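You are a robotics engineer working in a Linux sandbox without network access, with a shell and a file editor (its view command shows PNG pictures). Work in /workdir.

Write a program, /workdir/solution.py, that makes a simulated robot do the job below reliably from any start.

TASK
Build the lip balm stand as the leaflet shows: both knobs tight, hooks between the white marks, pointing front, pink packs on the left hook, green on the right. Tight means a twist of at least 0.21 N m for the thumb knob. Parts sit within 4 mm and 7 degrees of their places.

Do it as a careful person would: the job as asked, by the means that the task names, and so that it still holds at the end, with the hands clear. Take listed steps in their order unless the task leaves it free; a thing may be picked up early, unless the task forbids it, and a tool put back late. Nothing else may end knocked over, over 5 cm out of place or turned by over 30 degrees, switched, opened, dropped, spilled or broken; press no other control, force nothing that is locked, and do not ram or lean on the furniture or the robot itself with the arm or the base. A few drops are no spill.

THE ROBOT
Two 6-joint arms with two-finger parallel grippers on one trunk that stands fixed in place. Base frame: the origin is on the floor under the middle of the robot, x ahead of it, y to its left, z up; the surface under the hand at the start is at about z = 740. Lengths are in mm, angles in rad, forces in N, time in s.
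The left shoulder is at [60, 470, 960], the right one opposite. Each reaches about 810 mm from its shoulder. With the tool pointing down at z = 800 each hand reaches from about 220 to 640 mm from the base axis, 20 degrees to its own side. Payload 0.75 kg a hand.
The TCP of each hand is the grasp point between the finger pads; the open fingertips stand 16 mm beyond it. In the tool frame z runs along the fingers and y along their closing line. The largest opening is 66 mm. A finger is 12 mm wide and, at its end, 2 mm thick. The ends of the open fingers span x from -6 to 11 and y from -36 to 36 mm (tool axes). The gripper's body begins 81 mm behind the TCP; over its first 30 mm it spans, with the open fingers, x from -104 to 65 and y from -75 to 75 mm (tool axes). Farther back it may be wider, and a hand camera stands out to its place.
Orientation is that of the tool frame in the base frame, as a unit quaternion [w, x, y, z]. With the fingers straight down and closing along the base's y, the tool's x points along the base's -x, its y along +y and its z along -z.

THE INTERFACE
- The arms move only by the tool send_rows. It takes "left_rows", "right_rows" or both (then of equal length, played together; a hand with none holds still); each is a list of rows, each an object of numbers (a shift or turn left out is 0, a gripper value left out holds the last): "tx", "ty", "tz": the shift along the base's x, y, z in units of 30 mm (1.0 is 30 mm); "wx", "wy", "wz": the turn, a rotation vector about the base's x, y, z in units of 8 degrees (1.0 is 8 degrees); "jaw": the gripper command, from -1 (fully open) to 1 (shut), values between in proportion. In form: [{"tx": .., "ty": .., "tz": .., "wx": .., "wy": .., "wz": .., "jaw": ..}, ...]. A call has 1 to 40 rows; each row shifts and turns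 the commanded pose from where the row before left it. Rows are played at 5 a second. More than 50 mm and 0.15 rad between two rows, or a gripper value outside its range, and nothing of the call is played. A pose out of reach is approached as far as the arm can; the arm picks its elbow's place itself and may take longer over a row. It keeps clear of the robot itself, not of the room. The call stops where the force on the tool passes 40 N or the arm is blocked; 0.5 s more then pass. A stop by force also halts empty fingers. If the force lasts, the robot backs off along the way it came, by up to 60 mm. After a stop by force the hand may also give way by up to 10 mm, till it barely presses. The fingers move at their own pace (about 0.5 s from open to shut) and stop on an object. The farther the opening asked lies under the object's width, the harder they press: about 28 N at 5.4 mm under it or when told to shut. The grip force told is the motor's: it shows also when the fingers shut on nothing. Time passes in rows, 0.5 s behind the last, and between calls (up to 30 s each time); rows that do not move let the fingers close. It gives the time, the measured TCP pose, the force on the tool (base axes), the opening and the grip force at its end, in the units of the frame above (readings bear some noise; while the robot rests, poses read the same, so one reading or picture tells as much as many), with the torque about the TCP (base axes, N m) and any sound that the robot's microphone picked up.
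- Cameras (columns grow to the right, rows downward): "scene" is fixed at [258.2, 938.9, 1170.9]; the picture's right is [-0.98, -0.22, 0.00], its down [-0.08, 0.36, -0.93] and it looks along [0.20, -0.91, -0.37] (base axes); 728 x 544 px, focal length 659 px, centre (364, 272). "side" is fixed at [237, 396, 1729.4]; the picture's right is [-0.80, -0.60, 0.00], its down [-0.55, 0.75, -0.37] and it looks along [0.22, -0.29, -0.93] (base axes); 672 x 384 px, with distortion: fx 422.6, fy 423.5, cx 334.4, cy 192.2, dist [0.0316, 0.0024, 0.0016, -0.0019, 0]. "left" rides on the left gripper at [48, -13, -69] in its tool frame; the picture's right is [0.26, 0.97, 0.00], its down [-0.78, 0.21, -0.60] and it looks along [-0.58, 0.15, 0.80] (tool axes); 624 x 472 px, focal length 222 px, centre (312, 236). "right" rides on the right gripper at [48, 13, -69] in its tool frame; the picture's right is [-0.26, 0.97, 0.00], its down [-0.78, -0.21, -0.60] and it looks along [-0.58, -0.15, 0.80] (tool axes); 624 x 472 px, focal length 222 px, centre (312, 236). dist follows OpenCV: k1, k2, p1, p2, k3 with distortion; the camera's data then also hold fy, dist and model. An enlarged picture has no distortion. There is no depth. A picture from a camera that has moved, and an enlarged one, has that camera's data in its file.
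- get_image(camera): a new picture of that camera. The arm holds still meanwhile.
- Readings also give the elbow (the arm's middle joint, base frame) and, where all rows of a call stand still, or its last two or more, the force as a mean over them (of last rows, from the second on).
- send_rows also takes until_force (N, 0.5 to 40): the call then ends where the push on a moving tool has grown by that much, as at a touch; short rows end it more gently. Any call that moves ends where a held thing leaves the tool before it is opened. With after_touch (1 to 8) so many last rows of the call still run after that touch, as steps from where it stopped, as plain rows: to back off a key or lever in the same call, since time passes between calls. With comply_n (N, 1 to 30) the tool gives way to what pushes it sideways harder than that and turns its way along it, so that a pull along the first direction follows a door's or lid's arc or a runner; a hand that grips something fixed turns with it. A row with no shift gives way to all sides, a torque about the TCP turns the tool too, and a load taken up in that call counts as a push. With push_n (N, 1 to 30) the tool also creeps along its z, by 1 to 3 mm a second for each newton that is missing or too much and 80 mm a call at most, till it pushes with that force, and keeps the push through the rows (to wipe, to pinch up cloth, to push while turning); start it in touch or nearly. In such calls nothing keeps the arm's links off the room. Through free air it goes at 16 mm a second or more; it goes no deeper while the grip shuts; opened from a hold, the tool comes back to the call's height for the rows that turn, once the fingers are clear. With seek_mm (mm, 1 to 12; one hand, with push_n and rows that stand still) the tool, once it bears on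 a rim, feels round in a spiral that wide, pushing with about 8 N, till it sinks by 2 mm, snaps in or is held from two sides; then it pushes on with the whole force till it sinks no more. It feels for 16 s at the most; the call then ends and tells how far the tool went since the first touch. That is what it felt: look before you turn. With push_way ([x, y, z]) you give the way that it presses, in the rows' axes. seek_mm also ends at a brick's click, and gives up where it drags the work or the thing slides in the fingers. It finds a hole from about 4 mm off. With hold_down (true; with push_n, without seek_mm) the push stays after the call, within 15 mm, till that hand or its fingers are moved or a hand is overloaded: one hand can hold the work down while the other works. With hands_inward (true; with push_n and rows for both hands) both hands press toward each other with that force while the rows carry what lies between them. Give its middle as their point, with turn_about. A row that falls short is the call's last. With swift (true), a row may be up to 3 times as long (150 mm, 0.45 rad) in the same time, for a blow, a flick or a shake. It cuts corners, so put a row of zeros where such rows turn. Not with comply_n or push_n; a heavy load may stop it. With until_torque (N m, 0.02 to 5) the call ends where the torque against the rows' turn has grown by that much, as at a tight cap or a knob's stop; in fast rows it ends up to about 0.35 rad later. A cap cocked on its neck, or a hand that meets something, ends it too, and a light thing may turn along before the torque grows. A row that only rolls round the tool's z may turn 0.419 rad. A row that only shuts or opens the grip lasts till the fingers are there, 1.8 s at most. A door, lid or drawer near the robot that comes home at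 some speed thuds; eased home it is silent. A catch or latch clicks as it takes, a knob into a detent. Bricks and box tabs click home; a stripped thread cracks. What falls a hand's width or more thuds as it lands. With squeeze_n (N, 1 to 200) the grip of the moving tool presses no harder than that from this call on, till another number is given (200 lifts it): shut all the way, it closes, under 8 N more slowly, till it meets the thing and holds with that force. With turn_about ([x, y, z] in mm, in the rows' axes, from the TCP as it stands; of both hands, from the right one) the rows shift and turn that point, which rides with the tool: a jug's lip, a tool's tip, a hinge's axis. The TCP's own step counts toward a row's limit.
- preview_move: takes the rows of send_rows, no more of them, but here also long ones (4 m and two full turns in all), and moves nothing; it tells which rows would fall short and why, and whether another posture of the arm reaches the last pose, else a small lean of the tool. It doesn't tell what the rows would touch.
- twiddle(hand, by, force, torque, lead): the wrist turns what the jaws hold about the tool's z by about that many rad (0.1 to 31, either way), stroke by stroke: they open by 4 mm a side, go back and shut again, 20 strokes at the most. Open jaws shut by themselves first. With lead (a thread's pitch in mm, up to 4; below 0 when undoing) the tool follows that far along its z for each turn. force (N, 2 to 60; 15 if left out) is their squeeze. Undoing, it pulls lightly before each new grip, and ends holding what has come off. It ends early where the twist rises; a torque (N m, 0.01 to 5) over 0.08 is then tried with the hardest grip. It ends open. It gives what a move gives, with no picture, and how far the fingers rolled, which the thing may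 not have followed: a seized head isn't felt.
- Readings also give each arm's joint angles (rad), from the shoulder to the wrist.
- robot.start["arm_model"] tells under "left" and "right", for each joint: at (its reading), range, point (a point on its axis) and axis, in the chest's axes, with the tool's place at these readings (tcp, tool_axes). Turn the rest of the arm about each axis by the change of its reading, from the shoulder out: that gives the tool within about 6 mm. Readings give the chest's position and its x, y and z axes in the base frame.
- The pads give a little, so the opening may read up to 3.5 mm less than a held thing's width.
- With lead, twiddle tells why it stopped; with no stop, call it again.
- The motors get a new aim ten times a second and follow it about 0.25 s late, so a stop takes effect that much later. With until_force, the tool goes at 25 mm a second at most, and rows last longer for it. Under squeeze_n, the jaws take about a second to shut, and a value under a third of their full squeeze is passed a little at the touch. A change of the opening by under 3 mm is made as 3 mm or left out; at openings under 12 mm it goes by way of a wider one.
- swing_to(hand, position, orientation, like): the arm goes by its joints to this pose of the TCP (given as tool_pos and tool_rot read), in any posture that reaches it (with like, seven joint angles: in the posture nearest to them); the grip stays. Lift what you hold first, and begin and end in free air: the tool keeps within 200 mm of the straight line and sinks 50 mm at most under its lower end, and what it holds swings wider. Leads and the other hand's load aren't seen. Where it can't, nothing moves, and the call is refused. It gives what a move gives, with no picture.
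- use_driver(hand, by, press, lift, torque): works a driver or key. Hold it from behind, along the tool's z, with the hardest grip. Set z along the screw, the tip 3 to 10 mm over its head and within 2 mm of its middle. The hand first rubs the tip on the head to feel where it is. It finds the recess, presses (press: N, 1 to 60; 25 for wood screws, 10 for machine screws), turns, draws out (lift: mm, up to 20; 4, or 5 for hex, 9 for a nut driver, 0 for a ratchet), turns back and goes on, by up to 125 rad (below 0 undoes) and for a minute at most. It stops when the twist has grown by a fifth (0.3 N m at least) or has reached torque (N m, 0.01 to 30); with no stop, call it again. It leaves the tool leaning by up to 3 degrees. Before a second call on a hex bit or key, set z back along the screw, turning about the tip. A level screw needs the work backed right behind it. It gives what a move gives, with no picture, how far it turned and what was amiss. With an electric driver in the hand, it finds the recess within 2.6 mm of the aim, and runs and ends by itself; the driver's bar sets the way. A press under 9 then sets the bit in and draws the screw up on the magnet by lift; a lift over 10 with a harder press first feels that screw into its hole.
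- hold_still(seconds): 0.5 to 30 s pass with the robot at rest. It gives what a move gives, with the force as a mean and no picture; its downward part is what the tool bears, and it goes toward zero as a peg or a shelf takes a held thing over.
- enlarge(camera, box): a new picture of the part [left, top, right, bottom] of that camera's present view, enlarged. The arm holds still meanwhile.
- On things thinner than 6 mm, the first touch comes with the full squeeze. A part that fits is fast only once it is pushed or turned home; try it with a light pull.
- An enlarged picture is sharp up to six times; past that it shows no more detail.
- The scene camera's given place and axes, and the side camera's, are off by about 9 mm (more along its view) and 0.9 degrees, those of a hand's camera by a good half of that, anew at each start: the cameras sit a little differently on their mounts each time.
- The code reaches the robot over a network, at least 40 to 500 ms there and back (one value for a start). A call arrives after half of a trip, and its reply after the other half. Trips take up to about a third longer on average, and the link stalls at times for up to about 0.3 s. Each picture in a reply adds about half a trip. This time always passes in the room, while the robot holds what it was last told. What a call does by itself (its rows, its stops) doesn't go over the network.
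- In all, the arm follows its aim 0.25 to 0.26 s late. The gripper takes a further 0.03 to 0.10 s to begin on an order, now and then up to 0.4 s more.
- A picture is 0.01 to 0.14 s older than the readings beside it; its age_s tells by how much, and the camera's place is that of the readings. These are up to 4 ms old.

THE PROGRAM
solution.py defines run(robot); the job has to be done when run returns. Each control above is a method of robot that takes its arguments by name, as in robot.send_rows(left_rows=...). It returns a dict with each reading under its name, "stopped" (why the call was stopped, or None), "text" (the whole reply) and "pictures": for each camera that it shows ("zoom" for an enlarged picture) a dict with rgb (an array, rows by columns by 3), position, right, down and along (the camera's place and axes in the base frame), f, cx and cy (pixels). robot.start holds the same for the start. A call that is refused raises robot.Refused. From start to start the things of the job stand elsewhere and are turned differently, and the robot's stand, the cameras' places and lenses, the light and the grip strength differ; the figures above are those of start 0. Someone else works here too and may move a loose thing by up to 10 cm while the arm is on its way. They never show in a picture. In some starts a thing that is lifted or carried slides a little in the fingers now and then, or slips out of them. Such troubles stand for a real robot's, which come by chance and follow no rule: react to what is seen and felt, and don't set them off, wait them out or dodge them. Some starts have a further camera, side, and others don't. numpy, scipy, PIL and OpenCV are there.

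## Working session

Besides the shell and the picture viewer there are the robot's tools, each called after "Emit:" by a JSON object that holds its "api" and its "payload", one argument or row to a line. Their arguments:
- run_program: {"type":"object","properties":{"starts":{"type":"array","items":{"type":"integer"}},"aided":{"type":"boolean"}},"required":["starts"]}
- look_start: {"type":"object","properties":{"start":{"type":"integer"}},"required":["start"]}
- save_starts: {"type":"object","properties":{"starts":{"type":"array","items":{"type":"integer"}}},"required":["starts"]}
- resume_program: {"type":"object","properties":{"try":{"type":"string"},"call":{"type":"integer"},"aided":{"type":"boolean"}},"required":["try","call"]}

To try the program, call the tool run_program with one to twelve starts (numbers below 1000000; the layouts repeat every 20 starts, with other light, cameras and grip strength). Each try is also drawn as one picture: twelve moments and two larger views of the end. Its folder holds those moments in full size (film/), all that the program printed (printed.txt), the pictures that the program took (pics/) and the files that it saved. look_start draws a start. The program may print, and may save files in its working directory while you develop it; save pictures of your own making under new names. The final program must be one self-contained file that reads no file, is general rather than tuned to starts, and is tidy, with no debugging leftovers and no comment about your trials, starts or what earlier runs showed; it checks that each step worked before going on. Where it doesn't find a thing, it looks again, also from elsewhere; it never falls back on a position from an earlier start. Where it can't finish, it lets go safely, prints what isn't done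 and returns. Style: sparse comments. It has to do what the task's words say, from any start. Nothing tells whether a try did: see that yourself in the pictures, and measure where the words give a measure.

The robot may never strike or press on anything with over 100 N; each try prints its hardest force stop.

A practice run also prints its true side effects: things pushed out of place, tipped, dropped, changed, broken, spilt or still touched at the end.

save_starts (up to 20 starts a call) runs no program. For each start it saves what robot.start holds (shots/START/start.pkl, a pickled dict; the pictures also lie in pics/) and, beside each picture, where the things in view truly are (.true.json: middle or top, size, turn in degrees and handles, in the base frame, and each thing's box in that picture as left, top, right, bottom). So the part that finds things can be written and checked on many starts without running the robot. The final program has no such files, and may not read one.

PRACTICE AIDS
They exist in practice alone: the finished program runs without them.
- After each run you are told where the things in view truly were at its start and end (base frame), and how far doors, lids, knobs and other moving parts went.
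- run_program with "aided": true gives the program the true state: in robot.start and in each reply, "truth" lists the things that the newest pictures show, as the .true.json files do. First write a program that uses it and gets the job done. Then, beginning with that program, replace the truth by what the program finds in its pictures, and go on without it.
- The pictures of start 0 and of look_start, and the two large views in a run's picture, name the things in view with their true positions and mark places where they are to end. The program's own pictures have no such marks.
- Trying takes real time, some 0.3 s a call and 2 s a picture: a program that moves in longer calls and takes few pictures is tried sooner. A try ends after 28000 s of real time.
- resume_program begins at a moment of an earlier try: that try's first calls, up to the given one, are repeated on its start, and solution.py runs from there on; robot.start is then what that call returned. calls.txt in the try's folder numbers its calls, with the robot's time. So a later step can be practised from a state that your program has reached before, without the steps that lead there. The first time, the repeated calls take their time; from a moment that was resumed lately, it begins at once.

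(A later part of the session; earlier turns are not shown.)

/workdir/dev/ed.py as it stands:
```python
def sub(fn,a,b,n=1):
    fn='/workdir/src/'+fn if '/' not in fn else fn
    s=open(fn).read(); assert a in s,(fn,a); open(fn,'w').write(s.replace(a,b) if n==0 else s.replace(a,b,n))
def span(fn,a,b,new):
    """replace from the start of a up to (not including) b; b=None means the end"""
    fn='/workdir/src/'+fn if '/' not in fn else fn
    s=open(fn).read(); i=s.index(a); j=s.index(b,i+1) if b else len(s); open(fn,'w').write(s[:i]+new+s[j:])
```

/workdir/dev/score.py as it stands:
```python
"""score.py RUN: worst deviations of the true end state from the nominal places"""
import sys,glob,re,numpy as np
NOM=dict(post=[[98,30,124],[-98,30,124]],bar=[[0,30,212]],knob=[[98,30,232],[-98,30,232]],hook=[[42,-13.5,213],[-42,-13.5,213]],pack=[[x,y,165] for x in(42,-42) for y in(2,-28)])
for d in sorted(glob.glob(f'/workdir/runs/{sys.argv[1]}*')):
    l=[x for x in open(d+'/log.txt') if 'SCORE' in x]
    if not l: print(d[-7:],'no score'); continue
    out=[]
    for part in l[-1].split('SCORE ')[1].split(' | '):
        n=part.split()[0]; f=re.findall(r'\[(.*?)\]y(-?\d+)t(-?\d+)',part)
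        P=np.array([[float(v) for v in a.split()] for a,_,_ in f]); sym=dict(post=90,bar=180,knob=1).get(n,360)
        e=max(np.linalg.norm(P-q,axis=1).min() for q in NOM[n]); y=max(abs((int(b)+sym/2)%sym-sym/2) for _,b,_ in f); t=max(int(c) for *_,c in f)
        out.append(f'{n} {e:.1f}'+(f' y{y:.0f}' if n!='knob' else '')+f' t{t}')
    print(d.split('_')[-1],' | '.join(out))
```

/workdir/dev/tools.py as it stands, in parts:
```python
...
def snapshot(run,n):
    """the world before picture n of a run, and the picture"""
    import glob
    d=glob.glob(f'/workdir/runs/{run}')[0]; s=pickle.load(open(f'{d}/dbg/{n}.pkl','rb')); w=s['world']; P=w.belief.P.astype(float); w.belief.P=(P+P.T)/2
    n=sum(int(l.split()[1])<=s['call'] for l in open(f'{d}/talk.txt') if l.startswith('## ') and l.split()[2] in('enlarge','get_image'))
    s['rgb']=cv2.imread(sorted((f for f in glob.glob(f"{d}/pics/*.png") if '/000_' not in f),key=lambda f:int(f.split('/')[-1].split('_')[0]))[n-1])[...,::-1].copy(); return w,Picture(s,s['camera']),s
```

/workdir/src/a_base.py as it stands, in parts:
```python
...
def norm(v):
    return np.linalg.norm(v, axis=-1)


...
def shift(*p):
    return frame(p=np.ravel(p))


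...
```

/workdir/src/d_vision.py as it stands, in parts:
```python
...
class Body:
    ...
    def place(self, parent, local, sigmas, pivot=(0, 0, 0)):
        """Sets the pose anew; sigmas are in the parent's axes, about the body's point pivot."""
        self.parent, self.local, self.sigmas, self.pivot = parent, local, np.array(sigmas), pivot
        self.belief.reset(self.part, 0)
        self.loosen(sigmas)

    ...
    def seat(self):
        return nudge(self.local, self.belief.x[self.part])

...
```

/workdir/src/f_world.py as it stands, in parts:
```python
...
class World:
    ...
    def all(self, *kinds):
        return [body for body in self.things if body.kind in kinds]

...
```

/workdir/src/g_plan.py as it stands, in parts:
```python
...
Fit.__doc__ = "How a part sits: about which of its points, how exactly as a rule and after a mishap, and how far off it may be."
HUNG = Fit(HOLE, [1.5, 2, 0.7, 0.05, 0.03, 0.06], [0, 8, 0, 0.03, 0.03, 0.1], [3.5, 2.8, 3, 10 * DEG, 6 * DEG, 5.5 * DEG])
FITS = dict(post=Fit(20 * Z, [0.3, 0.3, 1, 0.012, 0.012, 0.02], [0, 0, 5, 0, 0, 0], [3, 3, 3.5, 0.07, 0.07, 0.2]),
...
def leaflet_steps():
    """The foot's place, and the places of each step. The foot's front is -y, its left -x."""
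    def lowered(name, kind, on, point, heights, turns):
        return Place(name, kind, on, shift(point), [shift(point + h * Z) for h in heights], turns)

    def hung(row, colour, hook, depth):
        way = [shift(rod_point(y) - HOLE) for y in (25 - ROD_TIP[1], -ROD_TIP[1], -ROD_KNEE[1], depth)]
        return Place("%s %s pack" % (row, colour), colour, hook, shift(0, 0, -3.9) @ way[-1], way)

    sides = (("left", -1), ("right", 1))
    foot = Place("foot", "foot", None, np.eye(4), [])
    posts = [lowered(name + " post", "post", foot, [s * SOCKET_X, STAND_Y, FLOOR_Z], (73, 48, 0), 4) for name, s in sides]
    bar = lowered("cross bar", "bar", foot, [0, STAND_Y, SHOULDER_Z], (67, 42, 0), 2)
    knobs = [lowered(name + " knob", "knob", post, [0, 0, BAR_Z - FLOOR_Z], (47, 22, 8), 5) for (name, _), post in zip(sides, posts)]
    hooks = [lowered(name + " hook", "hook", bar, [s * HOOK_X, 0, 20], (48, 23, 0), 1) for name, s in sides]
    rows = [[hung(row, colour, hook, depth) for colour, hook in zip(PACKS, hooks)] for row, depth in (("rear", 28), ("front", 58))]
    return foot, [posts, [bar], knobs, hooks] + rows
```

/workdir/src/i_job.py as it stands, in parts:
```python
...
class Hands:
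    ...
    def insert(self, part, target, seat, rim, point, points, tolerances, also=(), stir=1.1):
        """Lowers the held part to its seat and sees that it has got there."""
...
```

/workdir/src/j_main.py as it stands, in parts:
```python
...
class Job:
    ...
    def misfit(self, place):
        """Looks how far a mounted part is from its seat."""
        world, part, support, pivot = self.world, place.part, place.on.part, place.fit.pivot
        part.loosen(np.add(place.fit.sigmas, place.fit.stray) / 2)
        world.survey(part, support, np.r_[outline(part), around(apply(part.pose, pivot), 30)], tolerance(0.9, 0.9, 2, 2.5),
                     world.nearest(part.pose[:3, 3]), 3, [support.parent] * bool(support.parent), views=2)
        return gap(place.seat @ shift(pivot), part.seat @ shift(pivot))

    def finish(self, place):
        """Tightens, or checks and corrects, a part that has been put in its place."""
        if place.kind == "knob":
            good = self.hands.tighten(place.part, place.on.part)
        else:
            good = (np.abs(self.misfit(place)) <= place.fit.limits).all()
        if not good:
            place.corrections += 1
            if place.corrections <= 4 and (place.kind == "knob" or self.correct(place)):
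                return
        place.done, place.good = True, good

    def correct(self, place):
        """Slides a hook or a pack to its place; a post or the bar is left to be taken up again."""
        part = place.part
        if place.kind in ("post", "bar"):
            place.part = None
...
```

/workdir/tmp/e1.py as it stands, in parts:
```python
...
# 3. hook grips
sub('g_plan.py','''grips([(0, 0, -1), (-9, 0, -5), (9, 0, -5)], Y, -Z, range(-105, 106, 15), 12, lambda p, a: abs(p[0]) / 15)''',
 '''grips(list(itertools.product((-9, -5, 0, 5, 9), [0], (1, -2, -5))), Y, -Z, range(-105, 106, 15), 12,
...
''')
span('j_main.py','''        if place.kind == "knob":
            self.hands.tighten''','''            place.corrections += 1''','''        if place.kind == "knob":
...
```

```bash
cd /workdir; python3 tmp/kn2.py 046_start62 | cut -c1-900; grep -n "stroke\|inserted knob\|PLACE.*knob\|inserted bar\|MISFIT cross\|MISFIT.*post" runs/046_start62/log.txt | cut -c1-140; awk -F'[[ ]' '$2>=330 && $2<=900' runs/046_start62/log.txt | grep "survey knob" | sed 's/.*\] *survey knob//' | awk 'NR%4==0' | cut -c1-110
```

```text
start62 
  l z-0.98: 162/-8(1.7) 46/11(0.8) 46/11(0.3) 45/6(-0.6) 46/5(-1.5) 46/8(-2.9) 46/8(-3.2) 45/4(-4.6) 47/5(-5.4) 47/5(-5.1) 44/7(-5.3) 47/7(-7.1) 46/10(-7.6) 45/4(-7.9) 46/5(-8.5) 47/7(-10.3) 
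  l z-0.98: 45/16(-8.7) 45/8(-10.2) 46/10(-10.2) 46/7(-10.3) 46/7(-9.6) 45/6(-11.5) 46/7(-12.0) 47/7(-12.2) 45/12(-14.5) 46/6(-14.4) 46/8(-14.3) 45/13(-13.7) 46/9(-17.1) 45/6(-17.6) 38/43(-17.8) 
  l z-1.: 1/51(-17.6) 2/46(-17.1) 
  l z-0.77: 121/-15(2.2) 47/5(2.3) 46/16(1.3) 45/5(-0.1) 46/10(-2.9) 46/6(-3.3) 46/15(-3.6) 45/20(-4.2) 25/34(-5.7) 13/45(-2.8)
286:[107 t158 c34] MISFIT right post [-0.0 0.1 -0.2 | -0.1 -0.1 0.1]
345:[146 t222 c39] MISFIT left post [-0.0 -0.0 0.7 | -0.0 0.5 -0.0]
394:[175 t273 c43]  inserted bar [0.6 0.0 0.5 | 0.3 -0.0 0.3]
400:[179 t278 c44] MISFIT cross bar [-0.6 -0.4 0.2 | 0.0 0.0 -0.1]
402:[179 t278 c44] PLACE left knob 1.6
467:[235 t367 c50]  inserted knob [-0.2 -0.4 -0.8 | -0.5 0.6 -0.2]
469:[237 t371 c50] stroke ('left', 22, array([-0.16,  0.05, -0.98]))
717:[589 t800 c67] stroke ('left', 23, array([-0.16,  0.05, -0.98]))
891:[880 t1094 c78] stroke ('left', 44, array([ 0.,  0., -1.]))
932:[908 t1124 c80] PLACE right knob 2.1
948:[927 t1152 c82] PLACE right knob 2.5
984:[954 t1199 c85]  inserted knob [-0.2 0.4 -1.4 | -0.6 0.2 0.1]
986:[956 t1204 c85] stroke ('left', 17, array([-0.35,  0.54, -0.77]))
 sigma [0.1 0.2 0.2 | 0.2 0.1 0.2] abs[-7.1  5.6  0.5] rel[ 0.   0.6 -3.5]
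 sigma [0.1 0.2 0.2 | 0.2 0.1 0.2] abs[-7.4  5.   0.1] rel[ 0.   0.2 -4. ]
 sigma [0.1 0.2 0.2 | 0.2 0.1 0.2] abs[-7.3  3.7  0.6] rel[ 0.2 -0.8 -3.5]
 sigma [0.1 0.1 0.2 | 0.2 0.1 0.2] abs[-6.3  5.1 -0.2] rel[ 0.2  0.2 -3.7]
 sigma [0.1 0.1 0.2 | 0.2 0.1 0.2] abs[-7.3  5.2  0.4] rel[ 0.1  0.4 -3. ]
 sigma [0.1 0.1 0.2 | 0.2 0.1 0.2] abs[-7.4  4.6  0.9] rel[ 0.   0.1 -2.4]
 sigma [0.1 0.1 0.2 | 0.2 0.1 0.2] abs[-8.   3.2  0.5] rel[-0.3 -0.6 -2.7]
 sigma [0.3 0.2 0.6 | 0.2 0.2 0.8] abs[-6.   4.   0.9]
```

```bash
cd /workdir; export OMP_NUM_THREADS=1; cat > tmp/pz.py <<'E'
import sys,pickle,glob
sys.path[:0]=['dev','src']
from tools import *
run=sys.argv[1]
for n in map(int,sys.argv[2:]):
    w,p,s=snapshot(run,n); out=[]
    for b in w.all('post','bar','knob'):
        if b.parent and b.parent not in w.arms: out.append(f"{b.kind} {b.seat[2,3]:.1f}±{np.sqrt(w.belief.P[b.part,b.part][2,2]):.1f}")
    print(n,s['call'],*out)
E
python3 tmp/pz.py 046_start62 38 42 46 50 54 58 62 66 70 74 78 82 90 120 180; awk -F'[[ ]' '$2>=146 && $2<=260' runs/046_start62/log.txt | grep "post q" | cut -c1-110 | awk '{$2="";$3="";print}' | awk 'NR<30'
```

```text
38 59
42 64
46 68
50 73
54 88
58 95
62 107 post 12.0±0.9
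66 122 post 11.8±0.3
70 127 post 11.7±0.2
74 138 post 11.7±0.2
78 146 post 12.6±2.0 post 11.7±0.2
82 163 post 12.7±0.4 post 11.7±0.2
90 181 bar 202.5±0.2 post 12.6±0.4 post 12.2±0.1
120 295 knob 210.9±0.4 bar 202.4±0.2 post 15.9±0.3 post 12.1±0.1
180 860 knob 207.2±0.3 bar 202.3±0.2 post 15.0±0.2 post 12.1±0.1
[146   pic78 scene x2.7 post q0.79 n225 z0.4 d[-0.1 -0.0 0.0 | -0.0 0.1 0.0]
[163   pic82 left x1.0 post q0.71 n56 z1.1 d[0.0 -0.5 -0.3 | -0.4 -0.5 0.4]
[164   pic83 scene x3.8 post q0.77 n105 z2.4 d[0.6 -0.5 0.4 | -0.3 -0.1 0.1]
[165   pic84 left x1.0 post q0.66 n56 z1.4 d[0.1 0.0 0.1 | -0.0 -0.1 0.1]
[170   pic85 left x1.0 post q0.73 n59 z1.0 d[0.0 0.4 0.5 | -0.1 0.0 0.1]
[172   pic86 scene x4.3 post q0.30 n15 z0.0 d[0.0 0.0 -0.0 | 0.0 -0.0 -0.0]
[172   pic86 scene x4.3 post q0.76 n120 z1.0 d[0.1 -0.1 0.0 | -0.0 -0.0 -0.0]
[175   pic87 left x1.0 post q0.74 n53 z0.9 d[-0.4 -0.4 -0.1 | -0.2 0.2 0.4]
[195   pic96 scene x6.0 post q0.81 n101 z0.7 d[-0.4 -0.1 0.2 | -0.1 -0.4 -0.4]
[196   pic97 right x4.2 post q0.82 n117 z1.0 d[0.3 -0.2 0.6 | 0.1 -0.3 -0.2]
[199   pic99 right x5.6 post q0.67 n161 z1.1 d[-0.1 0.0 0.1 | 0.0 0.0 -0.1]
[201   pic100 right x5.0 post q0.77 n90 z1.1 d[-0.2 0.1 -0.0 | 0.1 0.0 0.0]
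[203   pic101 right x4.9 post q0.70 n152 z0.9 d[-0.0 -0.0 -0.0 | -0.0 -0.0 -0.1]
[208   pic102 right x4.9 post q0.72 n150 z0.5 d[-0.0 0.0 -0.0 | -0.1 -0.0 -0.0]
[222   pic103 scene x6.0 post q0.81 n97 z0.5 d[0.1 0.1 -0.2 | 0.1 -0.2 -0.0]
[223   pic104 right x4.9 post q0.69 n148 z0.3 d[-0.0 -0.1 -0.0 | -0.0 -0.0 -0.0]
[227   pic105 right x4.9 post q0.68 n150 z0.3 d[0.0 0.0 -0.1 | -0.0 -0.0 -0.0]
[235   pic106 scene x6.0 post q0.83 n66 z0.5 d[0.1 0.1 -0.3 | 0.2 -0.1 -0.0]
[239   pic107 left x1.8 post q0.28 n49 z1.0 d[-1.0 -0.3 -0.4 | -0.2 -0.1 0.2]
[239   pic107 left x1.8 post q0.67 n50 z2.4 d[-6.5 -6.4 -3.8 | -0.1 -4.5 3.8]
[241   pic108 left x1.9 post q0.47 n54 z2.3 d[-1.6 0.4 0.1 | 0.0 -0.5 -0.2]
[241   pic108 left x1.9 post q0.70 n40 z2.5 d[0.4 13.6 10.3 | 0.4 -0.6 -1.7]
[242   pic109 scene x6.0 post q0.73 n56 z1.6 d[-0.8 -0.4 0.3 | -0.2 -3.5 -1.2]
[243   pic110 right x4.9 post q0.76 n122 z2.2 d[2.4 2.7 -1.1 | -0.2 0.3 1.2]
[245   pic111 right x5.3 post q0.73 n107 z1.9 d[0.3 1.0 0.6 | -0.1 -0.1 0.5]
[247   pic112 right x5.4 post q0.67 n145 z0.8 d[0.5 0.3 -0.1 | 0.2 0.2 0.1]
```

```bash
cd /workdir; export OMP_NUM_THREADS=1; python3 - <<'E'
import sys; sys.path.insert(0,'dev')
from ed import *
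sub('j_main.py',"""        place.done, place.good = True, good
""","""        place.done, place.good = True, good
        if good and place.kind in ("post", "bar"):
            # From now on its height is that of the stop that it rests on.
            part, fit = place.part, place.fit
            part.place(part.parent, shift((place.seat - part.seat)[:3, 3] * Z) @ part.seat, fit.sigmas * (1 - 0.9 * np.eye(6)[2]), fit.pivot)
""")
E
grep -h "MISFIT.*pack" runs/04[36]*/log.txt | sed 's/.*\[\(.*\)\]$/\1/; s/|//' | python3 -c "
import sys,numpy as np
A=np.loadtxt(sys.stdin); print(len(A),A.mean(0).round(2),A.std(0).round(2),np.abs(A).max(0))"; sed -n 20,46p src/d_vision.py; grep -h "MISFIT.*hook" runs/04[36]*/log.txt | sed 's/.*\[\(.*\)\]$/\1/; s/|//' | python3 -c "
import sys,numpy as np
A=np.loadtxt(sys.stdin); print(len(A),A.mean(0).round(2),A.std(0).round(2),np.abs(A).max(0))"
```

```text
197 [-0.02 -0.14  0.6  -2.77  0.08 -0.07] [0.74 0.85 0.35 0.43 0.88 1.05] [ 2.2  2.9  2.2  5.3  2.4 10.2]
        self.x[part] = self.P[part] = self.P[:, part] = 0
        self.P[part, part] = covariance

    def fade(self, part, kept, sigmas):
        self.x[part] *= kept
        self.P[part] *= kept
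        self.P[:, part] *= kept
        self.P[part, part] += np.diag(sigmas ** 2 * (1 - kept ** 2))


class Body:
    """A thing or a camera whose pose is known, up to a nudge, in its parent's frame."""

    def __init__(self, belief, kind=None):
        self.belief, self.kind, self.shape = belief, kind, SHAPES.get(kind)
        self.part, self.parent, self.local, self.sigmas, self.pivot = belief.grow(6), None, None, None, None

    def place(self, parent, local, sigmas, pivot=(0, 0, 0)):
        """Sets the pose anew; sigmas are in the parent's axes, about the body's point pivot."""
        self.parent, self.local, self.sigmas, self.pivot = parent, local, np.array(sigmas), pivot
        self.belief.reset(self.part, 0)
        self.loosen(sigmas)

    def loosen(self, sigmas):
        A = lever(-self.local[:3, :3] @ self.pivot)
        self.belief.P[self.part, self.part] += A @ np.diag(np.square(sigmas)) @ A.T

101 [ 0.23 -0.06  0.09  1.41 -0.04  0.06] [0.94 0.15 0.38 0.48 0.45 0.25] [3.7 0.5 2.8 3.5 1.1 0.6]
```

```bash
cd /workdir; export OMP_NUM_THREADS=1; python3 - <<'E'
import sys; sys.path.insert(0,'dev')
from ed import *
sub('j_main.py',"good = (np.abs(self.misfit(place)) <= place.fit.limits).all()","good = norm((self.misfit(place) / place.fit.limits).reshape(2, 3)).max() <= 1")
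sub('g_plan.py',"[3.5, 2.8, 3, 10 * DEG, 6 * DEG, 5.5 * DEG]","[3.3, 2.7, 3.5, 10 * DEG, 6 * DEG, 5.5 * DEG]")
sub('g_plan.py','(("rear", 28), ("front", 58))','(("rear", 27.5), ("front", 57.5))')
E
cat src/h_find.py | sed -n '/^class Finder/,$p'
```

```text
class Finder:
    def __init__(self, world):
        self.world, self.eyes, self.leads, self.last = world, [], [], {}

    def fits_in(self, body, pose, depth=1.0):
        """Whether the body at this pose would sink no deeper than that into what is known."""
        others = [(ALOFT @ M, half) for M, half in self.world.blocks(self.world.members(body), room=False)]
        return block_gap(moved_balls(ALOFT @ pose, body.shape.balls * [1, 1, 1, 0]), others) > -depth

    def rate(self, plot, picture, body, pose, sigmas):
        """How well the body fits near this pose, its pose then, and the match."""
        world, balls = self.world, body.shape.balls
        body.place(None, pose, sigmas, body.shape.middle)
        body.tie(picture.camera)
        match = Match(world.belief, [(picture, body)], world.cover).run(2)
        pose, camera, cover = body.state(match.x)[0], picture.camera.state(match.x)[0], world.cover(body, match.x)
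        points = apply(pose, balls[:, :3])
        shown = picture.inside(apply(inverse(camera), points)) & ~hidden(points, camera[:3, 3], cover)
        likely = match.count >= 12 and match.quality > 0.2 and plot.stands_out(match.marks[0], cover) and self.fits_in(body, pose)
        return match.quality * likely * min(1, shown.mean() / 0.7), pose, match

    def spot(self, plot, body, late):
        """Looks for a lost body in the plot, and once more closely at what might be it. A large one has to be seen twice."""
        world, camera, middle = self.world, plot.picture.camera, body.shape.middle
        sigmas = 2.2 * FLAT if body.kind in LARGE else FALLEN if late or body.kind in ("hook", *PACKS) else FLAT

        def rank(picture, poses):
            return sorted((self.rate(plot, picture, body, pose, sigmas)[:2] for pose in poses), key=lambda entry: -entry[0])

        rests = RESTS[body.kind][:None if late or world.stocked else 1]
        guesses = sorted((guess for rest in rests for guess in plot.guesses(body.shape, rest, 6)), key=lambda guess: -guess[0])
        poses = [pose for score, pose in guesses[:8] if score > 0.06]
        poses = [pose for quality, pose in rank(plot.picture, poses)[:5] if quality > 0.3]
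        while poses:
            middles = apply(np.array(poses), middle)
            near, picture = norm(middles - middles[0]) < 45, world.snap(camera, apply(poses[0], body.shape.corners), 35)
            pose = rank(picture, itertools.compress(poses, near))[0][1]
            (quality, pose), (rival, _) = rank(picture, [pose, spin(np.pi * Z, apply(pose, middle)) @ pose])
            clear = quality > (0.5 if body.shape.tone else 0.58)
            clear &= quality > rival + 0.1 or body.kind not in ("foot", "block", "post")
            if clear and (body.kind not in LARGE or any(lead.bears_out(body, pose) for lead in self.leads)):
                self.rate(plot, picture, body, pose, sigmas)[2].accept()
                world.admit(body)
                return True
            if quality > 0.42:
                self.leads.append(Lead(body.kind, pose, apply(pose, middle) * [1, 1, 0] + TABLE * Z, clear))
            if clear:
                break
            poses = list(itertools.compress(poses, ~near))
        return False

    def scan(self, centre, kinds, late):
        """Looks down on the table round centre for lost things of these kinds."""
        world, points = self.world, centre + PATCH
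        arm = world.nearest(centre)
        views = world.viewpoints(arm, points, self.eyes[-12:], 1, steep=(1.05, 1.55))
        if not len(views):
            return
        world.travel(arm, views[0], 66)
        picture, plot, failed = world.snap(arm.camera, points, 100), None, []
        self.eyes.append(arm.camera.pose[:3, 3])
        for body in world.all(*LARGE):
            world.fit(picture, body)
        for body in sorted(world.lost, key=lambda body: list(NAMES).index(body.kind)):
            if body.kind in kinds and body.kind not in failed and (body.kind != "rack" or world.all("block")):
                plot = plot or Plot(world, picture, centre)
                if self.spot(plot, body, late):
                    plot = None
                else:
                    failed.append(body.kind)

    def sweep(self, kinds, near):
        """Scans the table twice over, beginning near a point and following leads, till nothing of these kinds is lost."""
        tiles = [near * [1, 1, 0] + TABLE * Z] + sorted(TILES, key=lambda tile: norm(tile - near))
        tiles, scanned, self.leads = tiles * 2, [], []
        while lost := [body.kind for body in self.world.lost if body.kind in kinds]:
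            leads = [lead.centre for lead in sorted(self.leads, key=lambda lead: not lead.clear) if lead.kind in lost
                     and sum(norm(lead.centre - centre) < 70 for centre in scanned) < (4 if lead.clear else 1)]
            if not leads and not tiles:
                raise Trouble("the %s can't be found" % NAMES[lost[0]])
            scanned.append(leads[0] if leads else tiles.pop(0))
            self.scan(scanned[-1], kinds, len(tiles) <= len(TILES))

    def circle_round(self, centre):
        """Plots of pictures that are taken from sides as different as can be."""
        world, points, plots, camera = self.world, centre + 50 * Z + CUBE * [100, 100, 50], [], self.world.scene
        while True:
            picture = world.snap(camera, points)
            for thing in world.all(*LARGE):
                world.fit(picture, thing)
            plots.append(Plot(world, picture, centre))
            picture.camera = Still(camera.pose)
            sides = unit(np.array([plot.picture.camera.pose[:3, 3] for plot in plots]) - centre)
            views = [(arm, q) for arm in world.arms if not arm.load and len(plots) < 6
                     for q in world.viewpoints(arm, points, [], 8, steep=(0.5, 1.5))]
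            if not views:
                return plots
            arm, q = min(views, key=lambda view: (sides @ unit((view[0].pose_at(view[1]) @ view[0].camera.seat)[:3, 3] - centre)).max())
            world.travel(arm, q, 66)
            camera = arm.camera

    def hunt(self, body, centre):
        """Looks for a lost part round a point of the table, however it may lean or lie."""
        world, middle, plots, found = self.world, body.shape.middle, self.circle_round(centre), []
        for pose in climb(body.shape, [Clues(plot, body.shape.tone) for plot in plots], centre, world.blocks(), world.random):
            body.place(None, pose, FALLEN, middle)
            match = Match(world.belief, [(plot.picture, body) for plot in plots], world.cover).run(2)
            found.append((match.quality * self.fits_in(body, body.state(match.x)[0], 8.5), body.state(match.x)[0]))
        quality, pose = max(found, key=lambda entry: entry[0])
        if quality > 0.38:
            self.probe(body, None, pose, FALLEN / 3.5, middle)

    def probe(self, body, parent, local, sigmas, pivot=0 * Z):
        """Looks whether a lost body is at this seat."""
        world = self.world
        body.place(parent, local, sigmas, pivot)
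        world.admit(body)
        watcher = world.nearest(body.pose[:3, 3])
        try:
            world.survey(body, parent or watcher, outline(body), tolerance(3, 3, 6, 6), watcher, 2)
        except Trouble as trouble:
            world.forget(body)
            if trouble.body is not body:
                raise
        return body in world.things

    def search_block(self, block):
        """Looks for lost hooks on the block's rail and for lost packs in its slots."""
        world = self.world
        seats = [(shift(x, 120, 56), ON_RAIL, ["hook"]) for x in (-HOOK_X, HOOK_X)]
        seats += [(shift(x, y, 3.5), IN_SLOT, PACKS[::1 if (x < 0) == (y < -90) else -1]) for y in (-122, -57) for x in (-HOOK_X, HOOK_X)]
        for seat, sigmas, kinds in seats:
            for kind in kinds:
                vacant = not any(thing.parent is block and norm(gap(thing.seat, seat)) < 20 for thing in world.things)
                for body in [body for body in world.lost if body.kind == kind and vacant][:1]:
                    self.probe(body, block, seat, sigmas)

    def acquaint(self):
        """Lets every camera see the foot and the block, till they agree where things are."""
        world = self.world
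        for _ in range(3):
            surprises = world.surprises
            for body in world.all("block") + world.all("foot"):
                for arm in world.arms:
                    for posture in world.viewpoints(arm, outline(body), [arm.camera.pose[:3, 3]], 1, steep=(0.7, 1.2)):
                        world.travel(arm, posture)
                        world.fit(world.snap(arm.camera, outline(body)), body)
                world.fit(world.snap(world.scene, outline(body)), body)
            if world.surprises == surprises:
                return
            for camera in world.cameras:
                camera.distrust(0.8)
            for body in world.things:
                body.loosen(FLAT)

    def take_stock(self):
        """Finds all that is lost, beginning where it was last believed to be; what was off the table may have fallen."""
        world, again = self.world, bool(self.last)
        for body in world.lost * world.stocked:
            self.last.setdefault(body, apply(body.pose, body.shape.middle))
        self.sweep(LARGE, next(iter(self.last.values()), TILES[0]))
        if not world.stocked:
            self.acquaint()
        for body, point in self.last.items():
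            if body in world.lost and (again or point[2] > TABLE + 14):
                self.hunt(body, point * [1, 1, 0] + TABLE * Z)
        self.search_block(world.all("block")[0])
        self.sweep(NAMES, next(iter(self.last.values()), outline(*world.all("foot", "rack")).mean(0)))
        world.stocked, self.last = True, {}
```

```bash
cd /workdir; rm -rf tmp/src_bak7; cp -r src tmp/src_bak7; df -h /workdir | tail -1; du -sh runs
```

```text
/dev/vda        252G   18G   64G  22% /
16G	runs
```

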